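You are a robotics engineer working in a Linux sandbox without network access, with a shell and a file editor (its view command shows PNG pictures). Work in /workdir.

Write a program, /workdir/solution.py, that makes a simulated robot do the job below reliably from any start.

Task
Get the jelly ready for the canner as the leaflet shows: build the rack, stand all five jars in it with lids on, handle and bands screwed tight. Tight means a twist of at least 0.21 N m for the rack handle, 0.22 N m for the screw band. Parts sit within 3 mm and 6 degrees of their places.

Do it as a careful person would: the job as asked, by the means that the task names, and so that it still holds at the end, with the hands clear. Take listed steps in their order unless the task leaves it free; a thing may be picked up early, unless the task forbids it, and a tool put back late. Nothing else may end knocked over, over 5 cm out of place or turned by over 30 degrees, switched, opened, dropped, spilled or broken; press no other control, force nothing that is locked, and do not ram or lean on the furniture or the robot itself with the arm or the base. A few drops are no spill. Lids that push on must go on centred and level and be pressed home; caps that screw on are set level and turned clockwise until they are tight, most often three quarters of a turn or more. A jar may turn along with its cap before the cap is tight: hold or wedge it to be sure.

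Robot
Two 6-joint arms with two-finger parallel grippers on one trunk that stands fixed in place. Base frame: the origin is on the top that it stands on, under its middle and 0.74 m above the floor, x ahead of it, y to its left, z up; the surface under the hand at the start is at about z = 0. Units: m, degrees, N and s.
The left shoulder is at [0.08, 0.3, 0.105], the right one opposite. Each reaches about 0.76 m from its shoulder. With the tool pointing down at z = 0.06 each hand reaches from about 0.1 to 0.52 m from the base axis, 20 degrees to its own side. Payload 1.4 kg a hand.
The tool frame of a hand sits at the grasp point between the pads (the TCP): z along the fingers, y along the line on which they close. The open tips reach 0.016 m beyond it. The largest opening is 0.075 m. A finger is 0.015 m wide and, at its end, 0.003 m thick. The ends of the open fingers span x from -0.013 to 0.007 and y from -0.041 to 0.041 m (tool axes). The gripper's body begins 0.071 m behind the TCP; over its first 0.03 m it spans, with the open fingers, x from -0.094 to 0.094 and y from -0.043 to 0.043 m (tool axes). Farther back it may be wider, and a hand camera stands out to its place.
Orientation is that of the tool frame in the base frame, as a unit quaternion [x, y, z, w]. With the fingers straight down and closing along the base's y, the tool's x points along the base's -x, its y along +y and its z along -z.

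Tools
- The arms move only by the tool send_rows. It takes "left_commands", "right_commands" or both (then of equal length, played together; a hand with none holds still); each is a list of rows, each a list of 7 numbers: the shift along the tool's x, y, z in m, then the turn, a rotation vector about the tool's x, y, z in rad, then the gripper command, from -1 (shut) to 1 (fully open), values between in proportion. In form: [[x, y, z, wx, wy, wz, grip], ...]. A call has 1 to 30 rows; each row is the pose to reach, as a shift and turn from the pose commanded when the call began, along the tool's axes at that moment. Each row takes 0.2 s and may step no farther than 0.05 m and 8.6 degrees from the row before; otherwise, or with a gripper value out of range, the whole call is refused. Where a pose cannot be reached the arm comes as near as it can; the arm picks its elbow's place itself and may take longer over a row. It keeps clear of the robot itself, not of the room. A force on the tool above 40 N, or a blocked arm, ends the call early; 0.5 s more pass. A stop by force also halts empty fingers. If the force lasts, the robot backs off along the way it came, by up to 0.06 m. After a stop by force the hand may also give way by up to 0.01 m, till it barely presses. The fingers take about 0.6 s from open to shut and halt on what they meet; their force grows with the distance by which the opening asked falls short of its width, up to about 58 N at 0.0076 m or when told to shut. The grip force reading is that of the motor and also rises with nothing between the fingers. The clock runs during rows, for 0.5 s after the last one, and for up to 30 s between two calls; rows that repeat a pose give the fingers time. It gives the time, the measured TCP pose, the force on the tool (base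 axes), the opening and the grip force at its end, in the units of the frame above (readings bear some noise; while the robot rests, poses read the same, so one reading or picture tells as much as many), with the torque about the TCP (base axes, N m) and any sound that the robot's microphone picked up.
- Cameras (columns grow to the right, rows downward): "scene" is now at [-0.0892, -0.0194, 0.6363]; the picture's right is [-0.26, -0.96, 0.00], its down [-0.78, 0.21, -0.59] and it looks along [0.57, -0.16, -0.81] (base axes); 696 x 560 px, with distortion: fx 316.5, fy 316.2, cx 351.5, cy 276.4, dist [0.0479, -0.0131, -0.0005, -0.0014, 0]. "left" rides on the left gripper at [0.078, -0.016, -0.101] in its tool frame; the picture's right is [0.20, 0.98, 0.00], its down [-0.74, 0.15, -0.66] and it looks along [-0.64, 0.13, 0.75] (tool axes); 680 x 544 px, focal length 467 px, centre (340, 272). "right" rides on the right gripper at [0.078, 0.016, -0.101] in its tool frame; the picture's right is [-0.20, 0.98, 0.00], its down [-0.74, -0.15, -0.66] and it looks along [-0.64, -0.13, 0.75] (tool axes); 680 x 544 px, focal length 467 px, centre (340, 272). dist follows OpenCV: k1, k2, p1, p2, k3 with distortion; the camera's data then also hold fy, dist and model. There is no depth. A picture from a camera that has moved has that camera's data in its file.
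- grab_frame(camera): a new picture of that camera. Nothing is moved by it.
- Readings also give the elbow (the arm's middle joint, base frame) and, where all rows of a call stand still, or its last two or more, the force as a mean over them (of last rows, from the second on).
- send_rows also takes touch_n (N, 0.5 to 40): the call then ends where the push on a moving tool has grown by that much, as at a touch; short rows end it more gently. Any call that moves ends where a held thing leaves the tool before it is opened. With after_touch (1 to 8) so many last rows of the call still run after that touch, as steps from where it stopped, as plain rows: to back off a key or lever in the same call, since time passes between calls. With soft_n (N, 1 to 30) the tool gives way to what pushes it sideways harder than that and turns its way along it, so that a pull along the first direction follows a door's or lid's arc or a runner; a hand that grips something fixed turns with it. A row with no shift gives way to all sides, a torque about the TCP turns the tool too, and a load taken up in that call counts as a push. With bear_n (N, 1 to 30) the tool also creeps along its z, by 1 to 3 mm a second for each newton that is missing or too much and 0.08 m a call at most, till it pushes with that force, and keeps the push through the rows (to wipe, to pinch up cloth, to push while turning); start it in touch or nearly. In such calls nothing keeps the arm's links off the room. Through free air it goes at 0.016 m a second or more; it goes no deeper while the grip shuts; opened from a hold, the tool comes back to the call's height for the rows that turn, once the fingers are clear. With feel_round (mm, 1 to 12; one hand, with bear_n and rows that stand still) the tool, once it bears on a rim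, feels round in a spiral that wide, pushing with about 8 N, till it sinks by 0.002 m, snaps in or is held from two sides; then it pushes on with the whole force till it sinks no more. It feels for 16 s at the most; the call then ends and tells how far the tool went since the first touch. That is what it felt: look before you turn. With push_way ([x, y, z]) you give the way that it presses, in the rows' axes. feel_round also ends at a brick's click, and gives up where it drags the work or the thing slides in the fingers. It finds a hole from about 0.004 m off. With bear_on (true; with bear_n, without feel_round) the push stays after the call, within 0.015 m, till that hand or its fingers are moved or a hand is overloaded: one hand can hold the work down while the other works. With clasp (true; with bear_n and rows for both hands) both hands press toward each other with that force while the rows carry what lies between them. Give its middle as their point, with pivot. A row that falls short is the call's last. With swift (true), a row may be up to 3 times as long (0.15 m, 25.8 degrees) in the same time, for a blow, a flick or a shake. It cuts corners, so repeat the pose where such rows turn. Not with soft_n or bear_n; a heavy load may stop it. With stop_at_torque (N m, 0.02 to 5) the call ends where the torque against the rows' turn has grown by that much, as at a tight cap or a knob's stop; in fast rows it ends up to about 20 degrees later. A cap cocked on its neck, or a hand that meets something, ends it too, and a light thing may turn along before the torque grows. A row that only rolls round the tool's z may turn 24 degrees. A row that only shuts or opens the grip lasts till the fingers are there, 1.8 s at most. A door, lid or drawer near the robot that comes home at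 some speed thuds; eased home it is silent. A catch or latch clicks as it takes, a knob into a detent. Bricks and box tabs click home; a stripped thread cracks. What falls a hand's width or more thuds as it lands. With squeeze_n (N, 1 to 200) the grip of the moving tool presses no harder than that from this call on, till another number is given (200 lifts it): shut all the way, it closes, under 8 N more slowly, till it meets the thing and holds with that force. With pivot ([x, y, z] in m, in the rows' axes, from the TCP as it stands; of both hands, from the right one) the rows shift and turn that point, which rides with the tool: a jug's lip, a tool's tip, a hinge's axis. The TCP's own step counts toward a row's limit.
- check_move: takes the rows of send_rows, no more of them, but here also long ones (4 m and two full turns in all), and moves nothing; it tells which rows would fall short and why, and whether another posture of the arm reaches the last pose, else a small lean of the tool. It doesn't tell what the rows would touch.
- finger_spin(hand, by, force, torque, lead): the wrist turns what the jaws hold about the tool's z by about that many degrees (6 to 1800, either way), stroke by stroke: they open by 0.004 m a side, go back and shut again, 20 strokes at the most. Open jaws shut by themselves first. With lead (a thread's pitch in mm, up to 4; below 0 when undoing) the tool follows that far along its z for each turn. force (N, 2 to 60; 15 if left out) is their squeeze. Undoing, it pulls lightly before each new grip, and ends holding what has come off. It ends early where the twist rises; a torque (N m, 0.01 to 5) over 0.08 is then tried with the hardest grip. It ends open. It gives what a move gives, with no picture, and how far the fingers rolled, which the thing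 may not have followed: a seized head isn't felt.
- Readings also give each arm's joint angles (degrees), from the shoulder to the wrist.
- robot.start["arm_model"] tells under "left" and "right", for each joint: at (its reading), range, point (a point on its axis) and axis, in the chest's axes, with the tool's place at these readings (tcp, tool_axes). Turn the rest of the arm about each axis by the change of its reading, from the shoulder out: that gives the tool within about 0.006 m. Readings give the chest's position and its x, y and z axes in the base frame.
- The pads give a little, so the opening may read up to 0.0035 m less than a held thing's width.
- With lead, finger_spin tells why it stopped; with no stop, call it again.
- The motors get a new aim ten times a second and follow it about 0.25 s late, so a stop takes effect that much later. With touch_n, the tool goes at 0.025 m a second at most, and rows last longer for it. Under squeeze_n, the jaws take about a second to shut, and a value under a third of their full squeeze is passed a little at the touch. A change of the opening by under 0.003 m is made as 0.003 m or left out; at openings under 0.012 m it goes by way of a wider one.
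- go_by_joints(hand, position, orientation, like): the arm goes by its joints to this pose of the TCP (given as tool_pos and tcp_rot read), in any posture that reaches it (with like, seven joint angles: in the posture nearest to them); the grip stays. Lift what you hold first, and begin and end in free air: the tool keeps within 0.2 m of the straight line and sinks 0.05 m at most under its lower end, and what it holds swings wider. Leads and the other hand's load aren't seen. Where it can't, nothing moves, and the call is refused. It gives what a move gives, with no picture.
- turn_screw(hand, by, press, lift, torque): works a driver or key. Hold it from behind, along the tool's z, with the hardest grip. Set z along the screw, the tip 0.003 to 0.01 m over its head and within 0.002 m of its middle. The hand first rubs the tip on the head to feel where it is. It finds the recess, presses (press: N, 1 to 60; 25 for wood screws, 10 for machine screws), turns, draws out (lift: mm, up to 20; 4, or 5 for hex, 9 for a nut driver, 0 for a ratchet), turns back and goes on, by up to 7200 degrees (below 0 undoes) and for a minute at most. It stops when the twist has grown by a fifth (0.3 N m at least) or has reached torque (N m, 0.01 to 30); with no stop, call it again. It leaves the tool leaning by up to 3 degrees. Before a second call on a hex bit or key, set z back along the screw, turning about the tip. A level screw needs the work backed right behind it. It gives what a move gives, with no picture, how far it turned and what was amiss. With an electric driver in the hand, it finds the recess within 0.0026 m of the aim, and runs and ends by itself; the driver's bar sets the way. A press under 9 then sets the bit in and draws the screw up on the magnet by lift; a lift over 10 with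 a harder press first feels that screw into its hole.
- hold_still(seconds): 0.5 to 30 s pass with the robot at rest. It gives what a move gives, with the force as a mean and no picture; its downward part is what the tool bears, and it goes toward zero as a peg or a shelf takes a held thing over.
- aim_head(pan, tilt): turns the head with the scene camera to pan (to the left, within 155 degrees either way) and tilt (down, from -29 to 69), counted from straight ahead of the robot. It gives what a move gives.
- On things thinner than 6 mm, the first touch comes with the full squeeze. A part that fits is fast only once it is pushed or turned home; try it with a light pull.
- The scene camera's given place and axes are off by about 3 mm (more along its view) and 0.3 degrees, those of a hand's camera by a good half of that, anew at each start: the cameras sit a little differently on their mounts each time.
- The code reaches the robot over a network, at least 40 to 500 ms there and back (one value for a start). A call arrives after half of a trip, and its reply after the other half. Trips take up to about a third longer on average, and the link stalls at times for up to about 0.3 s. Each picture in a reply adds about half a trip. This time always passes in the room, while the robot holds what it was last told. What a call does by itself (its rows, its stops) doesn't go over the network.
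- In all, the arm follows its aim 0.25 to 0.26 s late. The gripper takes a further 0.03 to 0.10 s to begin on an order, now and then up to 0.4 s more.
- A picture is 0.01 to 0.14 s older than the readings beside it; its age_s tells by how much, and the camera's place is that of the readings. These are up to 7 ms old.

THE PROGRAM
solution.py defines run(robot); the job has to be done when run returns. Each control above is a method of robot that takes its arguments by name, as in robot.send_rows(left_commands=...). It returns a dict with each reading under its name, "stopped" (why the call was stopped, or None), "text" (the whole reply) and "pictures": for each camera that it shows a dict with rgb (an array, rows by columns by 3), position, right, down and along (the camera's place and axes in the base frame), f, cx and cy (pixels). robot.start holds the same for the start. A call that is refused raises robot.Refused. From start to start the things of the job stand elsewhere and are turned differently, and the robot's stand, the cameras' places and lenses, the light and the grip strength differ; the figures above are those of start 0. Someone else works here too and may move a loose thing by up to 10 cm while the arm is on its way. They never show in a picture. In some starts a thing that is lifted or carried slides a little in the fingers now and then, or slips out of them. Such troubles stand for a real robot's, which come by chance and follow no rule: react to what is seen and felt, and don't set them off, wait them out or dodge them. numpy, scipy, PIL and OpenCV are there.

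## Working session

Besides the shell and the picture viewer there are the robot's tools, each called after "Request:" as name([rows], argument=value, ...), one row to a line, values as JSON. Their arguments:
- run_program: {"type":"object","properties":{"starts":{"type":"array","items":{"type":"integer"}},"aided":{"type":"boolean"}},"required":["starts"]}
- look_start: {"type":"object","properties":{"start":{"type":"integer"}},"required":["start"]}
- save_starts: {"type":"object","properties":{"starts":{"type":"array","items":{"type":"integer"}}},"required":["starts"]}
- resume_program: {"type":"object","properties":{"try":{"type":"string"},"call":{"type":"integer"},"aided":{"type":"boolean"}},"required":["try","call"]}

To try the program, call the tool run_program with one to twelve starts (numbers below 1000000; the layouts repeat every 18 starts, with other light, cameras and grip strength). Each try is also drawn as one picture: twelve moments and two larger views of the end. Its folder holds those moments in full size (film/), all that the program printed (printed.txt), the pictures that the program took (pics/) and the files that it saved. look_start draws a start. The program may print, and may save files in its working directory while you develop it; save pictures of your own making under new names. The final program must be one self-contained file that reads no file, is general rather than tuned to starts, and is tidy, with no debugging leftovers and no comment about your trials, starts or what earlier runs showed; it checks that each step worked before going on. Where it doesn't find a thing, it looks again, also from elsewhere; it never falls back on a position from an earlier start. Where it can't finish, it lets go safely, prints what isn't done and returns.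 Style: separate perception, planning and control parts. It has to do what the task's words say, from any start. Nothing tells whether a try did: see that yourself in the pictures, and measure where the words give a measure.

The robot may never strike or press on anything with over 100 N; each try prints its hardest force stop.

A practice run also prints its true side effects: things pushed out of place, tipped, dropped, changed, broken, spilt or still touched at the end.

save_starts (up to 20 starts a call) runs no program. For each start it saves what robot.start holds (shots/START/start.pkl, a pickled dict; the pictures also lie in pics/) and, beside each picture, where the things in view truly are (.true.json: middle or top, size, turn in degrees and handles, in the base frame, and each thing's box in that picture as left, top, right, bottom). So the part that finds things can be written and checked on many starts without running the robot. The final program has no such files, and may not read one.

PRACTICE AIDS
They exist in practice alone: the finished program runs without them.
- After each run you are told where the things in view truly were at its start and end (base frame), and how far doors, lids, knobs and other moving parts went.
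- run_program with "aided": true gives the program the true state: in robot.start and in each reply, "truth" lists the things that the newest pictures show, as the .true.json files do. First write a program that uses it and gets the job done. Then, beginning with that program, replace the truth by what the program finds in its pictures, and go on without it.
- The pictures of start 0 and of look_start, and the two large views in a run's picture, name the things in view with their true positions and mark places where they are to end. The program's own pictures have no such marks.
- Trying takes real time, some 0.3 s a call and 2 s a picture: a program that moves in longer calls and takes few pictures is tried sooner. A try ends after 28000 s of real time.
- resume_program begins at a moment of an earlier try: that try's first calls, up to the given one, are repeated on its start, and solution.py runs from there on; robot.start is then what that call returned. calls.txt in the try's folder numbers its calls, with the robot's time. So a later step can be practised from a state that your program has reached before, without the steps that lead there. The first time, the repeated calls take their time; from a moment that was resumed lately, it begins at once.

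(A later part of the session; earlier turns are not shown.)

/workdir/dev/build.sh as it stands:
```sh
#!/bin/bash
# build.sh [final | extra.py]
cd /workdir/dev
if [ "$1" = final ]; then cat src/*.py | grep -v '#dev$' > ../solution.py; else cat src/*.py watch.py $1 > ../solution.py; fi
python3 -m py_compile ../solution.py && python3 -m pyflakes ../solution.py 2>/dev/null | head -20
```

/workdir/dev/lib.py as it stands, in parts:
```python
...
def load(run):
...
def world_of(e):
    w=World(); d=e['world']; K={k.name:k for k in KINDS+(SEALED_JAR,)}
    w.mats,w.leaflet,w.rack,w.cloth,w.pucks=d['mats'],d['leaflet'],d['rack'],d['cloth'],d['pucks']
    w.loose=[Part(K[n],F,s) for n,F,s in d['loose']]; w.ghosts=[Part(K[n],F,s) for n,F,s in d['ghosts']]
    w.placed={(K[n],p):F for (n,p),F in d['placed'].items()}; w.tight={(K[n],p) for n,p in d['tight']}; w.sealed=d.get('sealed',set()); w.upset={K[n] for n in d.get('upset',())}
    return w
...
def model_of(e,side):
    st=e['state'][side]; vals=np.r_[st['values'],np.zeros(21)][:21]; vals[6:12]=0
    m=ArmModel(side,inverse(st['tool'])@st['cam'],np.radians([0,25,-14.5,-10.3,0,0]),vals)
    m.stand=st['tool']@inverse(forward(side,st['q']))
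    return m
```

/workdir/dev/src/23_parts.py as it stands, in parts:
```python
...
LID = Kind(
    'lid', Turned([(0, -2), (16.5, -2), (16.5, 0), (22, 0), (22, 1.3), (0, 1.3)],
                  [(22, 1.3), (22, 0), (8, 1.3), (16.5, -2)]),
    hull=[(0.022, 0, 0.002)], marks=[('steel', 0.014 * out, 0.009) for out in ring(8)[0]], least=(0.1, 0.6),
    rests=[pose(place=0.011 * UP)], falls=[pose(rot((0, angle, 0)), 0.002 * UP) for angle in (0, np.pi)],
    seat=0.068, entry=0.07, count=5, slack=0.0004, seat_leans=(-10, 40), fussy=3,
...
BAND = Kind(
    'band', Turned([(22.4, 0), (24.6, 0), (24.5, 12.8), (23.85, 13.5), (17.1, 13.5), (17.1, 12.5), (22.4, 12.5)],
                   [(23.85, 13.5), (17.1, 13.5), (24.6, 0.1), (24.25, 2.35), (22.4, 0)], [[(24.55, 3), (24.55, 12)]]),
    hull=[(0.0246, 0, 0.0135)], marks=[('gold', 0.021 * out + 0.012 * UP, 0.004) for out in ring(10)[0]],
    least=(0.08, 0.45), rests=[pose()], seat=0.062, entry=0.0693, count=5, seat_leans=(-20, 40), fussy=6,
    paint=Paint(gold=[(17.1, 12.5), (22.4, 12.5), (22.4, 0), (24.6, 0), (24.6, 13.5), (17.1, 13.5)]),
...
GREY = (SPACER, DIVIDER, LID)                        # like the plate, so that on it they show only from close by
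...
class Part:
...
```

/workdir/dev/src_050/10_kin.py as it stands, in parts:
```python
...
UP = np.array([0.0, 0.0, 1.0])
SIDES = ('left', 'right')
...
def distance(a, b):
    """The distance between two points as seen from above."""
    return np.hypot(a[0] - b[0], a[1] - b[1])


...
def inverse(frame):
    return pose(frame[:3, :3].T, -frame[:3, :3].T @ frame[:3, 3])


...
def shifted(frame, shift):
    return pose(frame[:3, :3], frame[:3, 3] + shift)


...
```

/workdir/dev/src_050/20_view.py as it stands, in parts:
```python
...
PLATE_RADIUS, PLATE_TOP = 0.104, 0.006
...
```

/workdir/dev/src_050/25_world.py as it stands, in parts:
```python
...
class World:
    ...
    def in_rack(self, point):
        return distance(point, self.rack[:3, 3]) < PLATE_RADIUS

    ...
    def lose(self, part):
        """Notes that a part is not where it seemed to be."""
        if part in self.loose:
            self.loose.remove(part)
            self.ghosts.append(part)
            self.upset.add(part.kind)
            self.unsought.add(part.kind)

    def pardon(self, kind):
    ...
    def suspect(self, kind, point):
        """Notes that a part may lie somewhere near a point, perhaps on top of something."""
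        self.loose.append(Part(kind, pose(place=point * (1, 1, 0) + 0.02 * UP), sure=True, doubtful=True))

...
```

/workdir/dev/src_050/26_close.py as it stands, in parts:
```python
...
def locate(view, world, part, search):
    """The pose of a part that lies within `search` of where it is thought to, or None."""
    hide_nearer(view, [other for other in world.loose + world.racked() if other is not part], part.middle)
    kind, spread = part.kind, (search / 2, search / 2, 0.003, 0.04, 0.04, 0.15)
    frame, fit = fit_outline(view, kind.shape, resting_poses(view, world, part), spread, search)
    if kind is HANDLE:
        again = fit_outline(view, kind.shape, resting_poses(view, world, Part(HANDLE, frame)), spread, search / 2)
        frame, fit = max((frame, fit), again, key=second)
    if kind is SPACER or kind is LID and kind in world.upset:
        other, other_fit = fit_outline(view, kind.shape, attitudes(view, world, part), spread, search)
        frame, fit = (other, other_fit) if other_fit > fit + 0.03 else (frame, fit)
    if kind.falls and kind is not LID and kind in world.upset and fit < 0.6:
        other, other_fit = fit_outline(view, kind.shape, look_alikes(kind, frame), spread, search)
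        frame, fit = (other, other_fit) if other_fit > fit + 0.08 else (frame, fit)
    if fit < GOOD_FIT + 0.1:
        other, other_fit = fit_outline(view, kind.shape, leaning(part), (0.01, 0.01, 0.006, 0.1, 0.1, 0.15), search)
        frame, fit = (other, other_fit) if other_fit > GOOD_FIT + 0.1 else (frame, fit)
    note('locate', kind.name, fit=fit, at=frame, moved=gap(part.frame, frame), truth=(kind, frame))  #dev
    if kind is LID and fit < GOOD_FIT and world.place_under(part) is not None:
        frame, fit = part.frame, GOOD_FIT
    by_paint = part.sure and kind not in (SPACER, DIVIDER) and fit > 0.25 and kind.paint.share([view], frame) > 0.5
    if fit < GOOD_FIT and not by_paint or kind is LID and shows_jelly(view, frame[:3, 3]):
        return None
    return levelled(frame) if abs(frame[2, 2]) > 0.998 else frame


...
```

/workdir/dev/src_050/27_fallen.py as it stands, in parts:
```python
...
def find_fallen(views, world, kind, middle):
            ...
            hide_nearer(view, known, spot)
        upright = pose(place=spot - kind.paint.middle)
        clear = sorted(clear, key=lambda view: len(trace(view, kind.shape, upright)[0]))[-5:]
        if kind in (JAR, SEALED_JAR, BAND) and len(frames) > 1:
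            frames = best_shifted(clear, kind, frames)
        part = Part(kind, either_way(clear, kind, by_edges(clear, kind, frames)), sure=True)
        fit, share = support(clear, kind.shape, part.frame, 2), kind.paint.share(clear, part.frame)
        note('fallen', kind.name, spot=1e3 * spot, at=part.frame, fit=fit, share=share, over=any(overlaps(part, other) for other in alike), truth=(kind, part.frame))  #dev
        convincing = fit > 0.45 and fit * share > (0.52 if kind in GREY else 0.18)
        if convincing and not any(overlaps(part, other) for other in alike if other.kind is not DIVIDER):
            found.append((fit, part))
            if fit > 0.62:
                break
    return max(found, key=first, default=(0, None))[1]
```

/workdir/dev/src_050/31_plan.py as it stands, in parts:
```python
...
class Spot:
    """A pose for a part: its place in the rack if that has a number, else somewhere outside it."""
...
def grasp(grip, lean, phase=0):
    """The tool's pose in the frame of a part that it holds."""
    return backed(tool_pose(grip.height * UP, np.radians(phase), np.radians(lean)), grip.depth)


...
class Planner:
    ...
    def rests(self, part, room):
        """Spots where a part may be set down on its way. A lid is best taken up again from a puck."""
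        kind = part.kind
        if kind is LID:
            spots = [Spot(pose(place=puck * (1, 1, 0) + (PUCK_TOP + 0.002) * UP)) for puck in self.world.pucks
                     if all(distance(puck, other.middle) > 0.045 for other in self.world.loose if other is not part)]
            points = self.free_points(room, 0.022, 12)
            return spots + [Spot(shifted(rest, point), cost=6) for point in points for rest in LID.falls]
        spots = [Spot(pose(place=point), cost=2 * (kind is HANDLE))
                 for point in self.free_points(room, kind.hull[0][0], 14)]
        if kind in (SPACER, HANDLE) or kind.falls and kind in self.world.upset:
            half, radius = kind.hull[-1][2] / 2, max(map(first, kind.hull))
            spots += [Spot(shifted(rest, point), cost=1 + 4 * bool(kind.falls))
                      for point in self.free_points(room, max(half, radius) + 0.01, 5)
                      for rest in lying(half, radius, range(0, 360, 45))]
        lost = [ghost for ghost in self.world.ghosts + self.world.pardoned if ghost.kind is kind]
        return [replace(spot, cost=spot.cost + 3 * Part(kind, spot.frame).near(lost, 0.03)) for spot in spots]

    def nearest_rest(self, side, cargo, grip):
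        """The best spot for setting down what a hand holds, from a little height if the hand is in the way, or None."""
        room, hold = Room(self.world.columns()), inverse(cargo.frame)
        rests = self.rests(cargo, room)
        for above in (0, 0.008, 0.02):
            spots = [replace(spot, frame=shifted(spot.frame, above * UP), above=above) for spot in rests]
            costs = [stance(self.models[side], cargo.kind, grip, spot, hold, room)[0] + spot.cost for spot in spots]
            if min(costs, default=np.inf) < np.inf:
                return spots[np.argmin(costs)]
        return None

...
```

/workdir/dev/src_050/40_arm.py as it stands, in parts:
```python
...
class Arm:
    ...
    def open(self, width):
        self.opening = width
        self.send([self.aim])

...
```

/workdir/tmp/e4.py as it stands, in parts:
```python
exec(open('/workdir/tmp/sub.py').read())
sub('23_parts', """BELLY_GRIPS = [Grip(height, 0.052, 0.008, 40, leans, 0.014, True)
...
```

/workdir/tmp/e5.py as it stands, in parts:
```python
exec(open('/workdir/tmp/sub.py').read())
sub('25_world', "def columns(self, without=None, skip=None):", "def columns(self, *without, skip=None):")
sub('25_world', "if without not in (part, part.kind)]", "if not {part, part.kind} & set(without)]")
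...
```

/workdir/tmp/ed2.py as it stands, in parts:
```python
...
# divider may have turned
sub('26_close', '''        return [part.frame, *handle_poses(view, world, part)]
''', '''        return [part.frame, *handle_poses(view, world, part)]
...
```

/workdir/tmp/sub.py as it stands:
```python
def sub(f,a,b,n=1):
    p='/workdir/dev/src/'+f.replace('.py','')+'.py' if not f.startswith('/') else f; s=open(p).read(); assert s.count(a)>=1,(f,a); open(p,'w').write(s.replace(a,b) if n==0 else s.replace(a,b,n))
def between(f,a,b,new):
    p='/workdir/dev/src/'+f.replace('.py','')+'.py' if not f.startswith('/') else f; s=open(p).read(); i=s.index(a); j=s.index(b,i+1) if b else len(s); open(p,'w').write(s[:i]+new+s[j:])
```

```bash
cd /workdir; cat > tmp/e1.py <<'EOF'
exec(open('/workdir/tmp/sub.py').read())
sub('27_fallen', """        convincing = fit > 0.45 and fit * share > (0.52 if kind in GREY else 0.18)
""", """        in_the_open = kind is LID and distance(spot, world.rack[:3, 3]) > PLATE_RADIUS + 0.06
        convincing = fit > (0.675 if in_the_open else 0.45) and fit * share > (0.52 if kind in GREY else 0.18)
""")
sub('25_world', '''        """Notes that a part is not where it seemed to be."""
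        if part in self.loose:
            self.loose.remove(part)
            self.ghosts.append(part)
            self.upset.add(part.kind)
            self.unsought.add(part.kind)
''', '''        """Notes that a part is not where it seemed to be. A grey one may lie unseen elsewhere in the rack."""
        if part in self.loose:
            self.loose.remove(part)
            self.ghosts.append(part)
            self.upset.add(part.kind)
            self.unsought.add(part.kind)
            if part.kind in GREY and self.in_rack(part.middle) and not part.doubtful:
                self.suspect(part.kind, part.middle)
''')
sub('31_plan', '''        rests = self.rests(cargo, room)
        for above in (0, 0.008, 0.02):
            spots = [replace(spot, frame=shifted(spot.frame, above * UP), above=above) for spot in rests]
''', '''        rests = self.rests(cargo, room)
        rolling = [spot for spot in rests if cargo.kind is BAND and spot.frame[2, 2] < 0.7]
        steady = [spot for spot in rests if cargo.kind is not BAND or spot.frame[2, 2] >= 0.7]
        for spots, above in itertools.product((steady, rolling), (0, 0.008, 0.02)):
            spots = [replace(spot, frame=shifted(spot.frame, above * UP), above=above) for spot in spots]
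''')
sub('31_plan', """            spots += [Spot(shifted(rest, point), cost=1 + 4 * bool(kind.falls))
""", """            spots += [Spot(shifted(rest, point), cost=12 if kind is BAND else 5 if kind.falls else 1)
""")
sub('26_close', "frame, fit = (other, other_fit) if other_fit > fit + 0.08 else (frame, fit)", "frame, fit = (other, other_fit) if other_fit > max(fit + 0.08, 0.57) else (frame, fit)")
EOF
grep -h "locate" runs/*/notes.txt 2>/dev/null | head -2; cat tmp/t5.py; ls; ls runs 2>/dev/null | tail -3; cat dev/n.sh
```

```text
  134 #49 p19 locate spacer fit=0.36 (401,-308,19.6 t90) moved=(-7.3 -8.2 2.0|-0.0 -0.0 -1.4) T[spa -1,+8 z8 y89 t0]
  136 #51 p20 locate spacer fit=0.38 (403,-307,22.9 t90) moved=(1.7 0.6 3.3|-0.0 -0.0 3.5) T[spa -2,+7 z8 y89 t0]
exec(open('/workdir/dev/lib.py').read())
import time
def setup(run,n):
    log,P=load(run); e=P[min(n,len(P)-1)]; w=world_of(e); ms={s:model_of(e,s) for s in SIDES}
    return w,ms,Planner(w,ms,Counter()),P
w,ms,pl,P=setup('049_start166',66)
room=Room(w.columns())
for spot in ((85,-158),(120,-100),(100,150),(560,-408),(620,0),(200,-420),(150,-300),(50,-420),w.rack[:2,3]*1e3):
    m=np.array([*spot,0])/1e3; t=time.time()
    out=[]
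    for s in SIDES:
        v=viewpoints(ms[s],m,room); n=len(list(freed(ms[s],plate_lookouts(ms[s],m),room)))
        eyes=np.array([x@ms[s].mount for x in v]).reshape(-1,4,4)[:,:3,3]-m
        out.append((s,n,len(v),np.degrees(np.arctan2(eyes[:,1],eyes[:,0])).round().astype(int).tolist()))
    print(np.round(spot),out,'%.1fs'%(time.time()-t))
def over(w,ms,pl,kind,spot):
    w.upset.add(kind); F=end_for_end(kind,pose(place=np.array([*spot,0])/1e3)); F=shifted(F,w.ground(F[:3,3])*UP); p=Part(kind,F,True); w.loose.append(p)
    t=time.time(); pk=pl.best_pick(p); r=None
    if pk:
        side,grip,lean,tool=pk; cargo=Part(kind,inverse(tool)@F); g=PASSING_GRIP if kind is LID else kind.grips[0]
        w.loose.remove(p); ps=pl.passing(side,cargo,g); rest=None; route=None;r2=None
        if ps:
            route=Mover(ms[side],grip.width,cargo).route(lifted(F,tool),ps[0],Room(w.columns()))
            c2=Part(kind,inverse(ps[1])); rest=pl.nearest_rest(opposite(side),c2,g)
            mv=Mover(ms[side],grip.width,cargo); o=opposite(side); hold=ps[0]@cargo.frame@ps[1]
            r2=Mover(ms[o],g.opening).route(parked(o),backed(hold,APPROACH),Room(w.columns(),mv.body(ps[0],ms[side].joints(ps[0]))))
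        r=(side,kind.grips.index(grip),lean,ps is not None,route is not None,r2 is not None,rest is not None and (rest.frame[:3,3]*1e3).round())
    else: w.loose.remove(p)
    print(kind.name,spot,r,'%.1fs'%(time.time()-t))
w,ms,pl,P=setup('049_start167',329)
w.loose=[p for p in w.loose if not p.near([Part(BAND,pose(place=(.5,.22,0)))],.05)]
for kind in (BAND,JAR,SEALED_JAR,LID):
    for spot in ((500,220),(424,171),(200,-150),(220,200)): over(w,ms,pl,kind,spot)
w,ms,pl,P=setup('049_start168',9999)
w.loose=[p for p in w.loose if p.kind is not LID]
for spot in ((560,-408),(600,-300),(590,0),(160,-240),(130,-300)):
    p=Part(LID,pose(rot((0,np.pi,0)),np.array([*spot,2])/1e3),True); p.frame[2,3]+=w.ground(p.middle); w.loose.append(p); t=time.time()
    d=pl.drag(p); print('drag',spot,pl.best_pick(p) is not None,d and (d[0],d[1],(d[3]*1e3).round()),'%.1fs'%(time.time()-t)); w.loose.remove(p)
__pycache__
dev
pics
runs
shots
solution.py
start0
tmp
050_start179
050_start180
050_start181
#!/bin/bash
# n.sh run [from to] : notes without routine lines
awk -v a=${2:-0} -v b=${3:-99999} '$1>=a && $1<=b' /workdir/runs/$1*/notes.txt | grep -v -E " (go|survey) " | sed -e 's/  */ /g' | cut -c1-${W:-190}
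```

```bash
cd /workdir; sed -i '/26_close/d' tmp/e1.py; python3 tmp/e1.py; dev/build.sh; cat > tmp/t6.py <<'EOF'
exec(open('/workdir/dev/lib.py').read())
import time
def setup(run,n):
    log,P=load(run); e=P[min(n,len(P)-1)]; w=world_of(e); ms={s:model_of(e,s) for s in SIDES}
    return w,ms,Planner(w,ms,Counter()),P
w,ms,pl,P=setup('050_start171',250)
w.upset.add(BAND)
for side in SIDES:
  for lean in (-50,-36,-20,0,40,55,90):
    t=time.time(); g=BAND.grips[0]
    r=pl.nearest_rest(side,Part(BAND,inverse(grasp(g,lean))),g)
    print(side,lean,r and ((r.frame[:3,3]*1e3).round(),round(r.frame[2,2],2),r.above),'%.1fs'%(time.time()-t))
EOF
python3 tmp/t6.py; python3 tmp/ff.py 050:180:168:lid:600:0 2>&1 | tail -8
```

```text
left -50 (array([265.,  71.,  28.]), np.float64(1.0), 0.02) 0.3s
left -36 (array([265.,  71.,   8.]), np.float64(1.0), 0) 0.1s
left -20 (array([160.,  56.,   0.]), np.float64(1.0), 0) 0.1s
left 0 (array([265.,  71.,   8.]), np.float64(1.0), 0) 0.1s
left 40 (array([130., -79.,   0.]), np.float64(1.0), 0) 0.1s
left 55 (array([265.,  71.,   8.]), np.float64(1.0), 0) 0.1s
left 90 (array([145., -27.,  25.]), np.float64(0.0), 0) 0.3s
right -50 (array([ 445., -349.,   28.]), np.float64(1.0), 0.02) 0.2s
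right -36 (array([ 295., -349.,    8.]), np.float64(1.0), 0) 0.1s
right -20 (array([130., -79.,   0.]), np.float64(1.0), 0) 0.1s
right 0 (array([ 295., -349.,    8.]), np.float64(1.0), 0) 0.1s
right 40 (array([265.,  71.,   8.]), np.float64(1.0), 0) 0.1s
right 55 (array([265.,  71.,   8.]), np.float64(1.0), 0) 0.1s
right 90 (array([145., -40.,  25.]), np.float64(0.0), 0) 0.2s
050:180:168:lid:600:0 7
   spot [717.  10.   3.] mid [733.  17.   7.] t151 fit 0.68 share 0.91  [[-350.0, -182.0, 61.0, 0]]
   -> True 11s
```

```bash
cd /workdir; grep -h "fallen lid" runs/050_*/notes.txt runs/049_*/notes.txt | sed -e 's/  */ /g' | awk '{for(i=1;i<=NF;i++) if($i ~ /^fit=/){split($i,a,"="); if(a[2]>0.58) print}}' | cut -c1-190 | head -60
```

```text
 1012 #547 p130 fallen lid spot=[439.4 -123.8 7.0] (444,-123,7.3 t22) fit=0.70 share=0.95 over=False T[lid -2,+1 z-5 y-133 t21]
 1192 #649 p153 fallen lid spot=[423.0 -81.1 3.0] (425,-80,2.9 t13) fit=0.72 share=0.97 over=False T[lid -3,-0 z-2 y-140 t13]
 1260 #678 p160 fallen lid spot=[420.9 -71.3 3.0] (419,-71,5.0 t6) fit=0.89 share=0.96 over=False T[lid -0,+2 z-1 y-126 t6]
 3572 #1828 p458 fallen lid spot=[321.4 79.5 23.0] (322,79,20.5 t1) fit=0.79 share=0.95 over=False T[lid -2,-0 z17 y-90 t0]
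 1196 #575 p139 fallen lid spot=[247.8 455.1 23.0] (248,456,21.3 t1) fit=0.76 share=0.95 over=False T[lid +3,+0 z17 y-90 t0]
 1406 #696 p168 fallen lid spot=[704.0 13.8 11.0] (720,18,16.4 t31) fit=0.63 share=0.92 over=False T[lid -337,-183 z66 y-125 t0]
 1590 #747 p187 fallen lid spot=[702.9 14.1 11.0] (716,17,18.0 t146) fit=0.63 share=0.92 over=False T[lid -333,-182 z66 y-125 t0]
 1682 #764 p193 fallen lid spot=[23.1 408.1 3.0] (14,422,4.0 t24) fit=0.59 share=0.84 over=False T[lid +299,-551 z66 y-171 t0]
 1729 #776 p196 fallen lid spot=[-114.1 -324.1 15.0] (-108,-318,17.0 t24) fit=0.60 share=0.83 over=False T[lid +368,+136 z66 y-174 t0]
 1729 #776 p196 fallen lid spot=[-95.1 -312.1 3.0] (-103,-316,1.2 t8) fit=0.62 share=0.94 over=False T[lid +363,+135 z66 y-174 t0]
 1729 #776 p196 fallen lid spot=[-140.1 -340.1 3.0] (-143,-341,4.9 t18) fit=0.63 share=0.82 over=False T[lid +403,+160 z66 y-174 t0]
 1729 #776 p196 fallen lid spot=[-104.1 -232.1 27.0] (-103,-236,27.6 t28) fit=0.59 share=0.94 over=False T[lid +363,+55 z66 y-174 t0]
 1729 #776 p196 fallen lid spot=[-115.1 -236.1 23.0] (-101,-234,25.1 t21) fit=0.59 share=0.94 over=False T[lid +361,+53 z66 y-174 t0]
 1861 #808 p205 fallen lid spot=[-129.0 -330.0 7.0] (-122,-325,10.7 t154) fit=0.63 share=0.84 over=False T[lid +382,+144 z66 y-174 t0]
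 2771 #1352 p312 fallen lid spot=[497.1 -751.6 47.0] (501,-770,53.2 t148) fit=0.65 share=0.96 over=False T[lid -169,+494 z6 y-75 t0]
 2884 #1381 p323 fallen lid spot=[-0.5 -196.3 71.0] (-19,-206,60.9 t23) fit=0.64 share=0.90 over=False T[lid +278,+27 z65 y119 t0]
 3159 #1454 p346 fallen lid spot=[-96.7 -311.5 3.0] (-88,-317,5.5 t172) fit=0.59 share=0.91 over=False T[lid +346,+138 z65 y119 t0]
 3159 #1454 p346 fallen lid spot=[-87.7 -353.5 7.0] (-84,-353,11.1 t10) fit=0.62 share=0.93 over=False T[lid +342,+174 z65 y119 t0]
 3250 #1479 p355 fallen lid spot=[-105.6 -316.8 15.0] (-99,-312,13.9 t143) fit=0.59 share=0.87 over=False T[lid +358,+133 z65 y119 t0]
 3250 #1479 p355 fallen lid spot=[-118.6 -323.8 11.0] (-116,-322,10.2 t162) fit=0.60 share=0.87 over=False T[lid +375,+144 z65 y119 t0]
 3261 #1444 p363 fallen lid spot=[314.0 158.8 11.0] (314,160,7.1 t18) fit=0.70 share=0.96 over=False T[lid +0,+0 z-5 y-124 t20]
 1308 #604 p130 fallen lid spot=[334.6 209.6 11.0] (334,210,11.2 t2) fit=0.76 share=0.97 over=False T[lid -1,-2 z8 y-90 t0]
 1103 #565 p132 fallen lid spot=[413.6 93.8 11.0] (413,95,15.6 t21) fit=0.75 share=0.97 over=False T[lid -1,-3 z3 y-84 t21]
 1218 #603 p143 fallen lid spot=[429.3 24.2 7.0] (427,25,8.7 t21) fit=0.76 share=0.93 over=False T[lid -0,-2 z-4 y-68 t21]
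 2646 #1332 p426 fallen lid spot=[312.5 46.6 11.0] (311,47,15.6 t22) fit=0.71 share=0.97 over=False T[lid -0,-1 z3 y-120 t22]
 1438 #804 p169 fallen lid spot=[545.4 -401.9 11.0] (561,-408,0.2 t177) fit=0.81 share=0.93 over=False T[lid -3,-1 z0 y-63 t180]
 1694 #895 p197 fallen lid spot=[556.4 -407.5 3.0] (560,-408,-0.5 t177) fit=0.83 share=0.92 over=False T[lid -2,-1 z0 y-63 t180]
 1991 #977 p225 fallen lid spot=[86.8 297.1 79.0] (82,296,74.9 t30) fit=0.63 share=0.96 over=False T[lid +225,-413 z66 y-85 t0]
 3414 #1773 p403 fallen lid spot=[60.9 390.1 27.0] (58,390,26.9 t14) fit=0.61 share=0.87 over=False T[lid +315,-465 z65 y-111 t0]
 3520 #1809 p416 fallen lid spot=[60.9 391.5 27.0] (51,395,22.8 t124) fit=0.61 share=0.87 over=False T[lid +322,-469 z65 y-111 t0]
```

```bash
cd /workdir; sed -i 's/0.675 if in_the_open/0.7 if in_the_open/' dev/src/27_fallen.py; dev/build.sh; (python3 tmp/ff.py 050:180:168:lid:600:0 2>&1 | tail -3; python3 tmp/ff.py 049:168:169:lid 2>&1 | tail -3) ; time python3 dev/mock.py 0.04 0 2 2>&1 | tail -12; dev/build.sh final; python3 dev/lint.py; awk 'length>120' solution.py; wc -l solution.py
```

```text
   spot [655.  11.   3.] mid [644.  11.  11.] t35 fit 0.20 share 0.96  [[-261.0, -176.0, 57.0, 0]]
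   spot [626.  10.   3.] mid [614.  18.  16.] t59 fit 0.32 share 0.96  [[-231.0, -183.0, 52.0, 0]]
   -> False 35s
   spot [ 354. -222.    7.] mid [ 354. -221.    3.] t7 fit 0.36 share 0.91  [[-48.0, 104.0, 65.0, 0]]
   spot [ 328. -227.   75.] mid [ 327. -220.   50.] t86 fit 0.45 share 0.67  [[-21.0, 103.0, 18.0, 0]]
   -> False 43s
Setback: the handle has slipped.
Setback: the lid has slipped.
Setback: the lid has slipped.
Setback: the sealed jar has slipped.
The rack is built and all five jars are sealed.
0  sp:r10>(1) di:r0>(1) ha:rs-60^(10) ha:r10>(0) <dropin handle> !!the handle has slipped @see_cargo<aim_at<offer<put_in!! exam6 ha:r15>(0)[r170] ja:l40>(2) ja:r30>(2) ja:r40>(2) ja:r40>(4) ja:l10^(3) ja:r0>(0) li:r0>(0) <dropin lid> !!the lid has slipped @see_cargo<aim_at<offer<put_in!! li:r10>(3) <dropin lid> !!the lid has slipped @see_cargo<aim_at<offer<put_in!! li:r0>(4) li:r-10>(3) li:r0>(4) li:r-10>(1) li:r-10>(2) ba:r0>(0)[r90]{r0} <drop sealed jar lie> !!the sealed jar has slipped @see_cargo<join<tighten_band<attempt!! exam7 se:ls-45^(7) se:r10>(1){r0} ba:r0>(0)[r90]{r-10} ba:r0>(1)[r60]{r-10} ba:r0>(1)[r90]{r-20} ba:r0>(1)[r60]{r-20} | sim 2087 cpu 80 routes 144 legs 212 worst 5 len 62.5 cpu 26
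The rack is built and all five jars are sealed.
2  sp:r0>(1) di:r0>(1) ha:r20>(0)[r150] ja:l-10>(1) ja:r40>(2) ja:l-20>(2) ja:l10^(3) ja:r0>(0) ja:l10^(3) ja:r0>(0) li:r10>(0) li:l-10>(1) li:r20>(2) li:r40>(6) li:l0^(3) li:r10>(0) ba:r0>(0)[r90]{r0} ba:r0>(1)[r90]{r-10} ba:r0>(1)[l80]{r-10} ba:r-10>(3)[r90]{r40} ba:r-20^(6) ba:r0>(1)[r80]{r10} | sim 1971 cpu 63 routes 118 legs 200 worst 4 len 60.5 cpu 31
unused globals []
unused local outline {'_eye'}
long lines []
3287 solution.py
real	2m26.398s
user	2m21.148s
sys	0m0.381s
```

```bash
cd /workdir; python3 tmp/ff.py 049:168:169:lid:560:-408 2>&1 | tail -3; cp -r dev/src dev/src_051; dev/build.sh final; cp solution.py dev/final_051.py; grep -n "note(\|watch\|truth\|#dev\|open(" solution.py | head
```

```text
049:168:169:lid:560:-408 7
   spot [ 557. -406.    3.] mid [ 561. -408.   -1.] t177 fit 0.81 share 0.93  [[-3.0, -1.0, 3.0, 180]]
   -> True 10s
2430:    def open(self, width):
2584:            self.open(grip.width + 0.008)
2659:        self.open(self.grip.opening)
2742:            self.open(self.grip.width + 0.004)
2743:            self.open(self.grip.opening)
2845:        self.open(grip.width + TURNING_PLAY)
2866:        self.open(self.grip.width + TURNING_PLAY)
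3174:                hand.open(min(hand.width + 0.02, FULL_OPENING))
```

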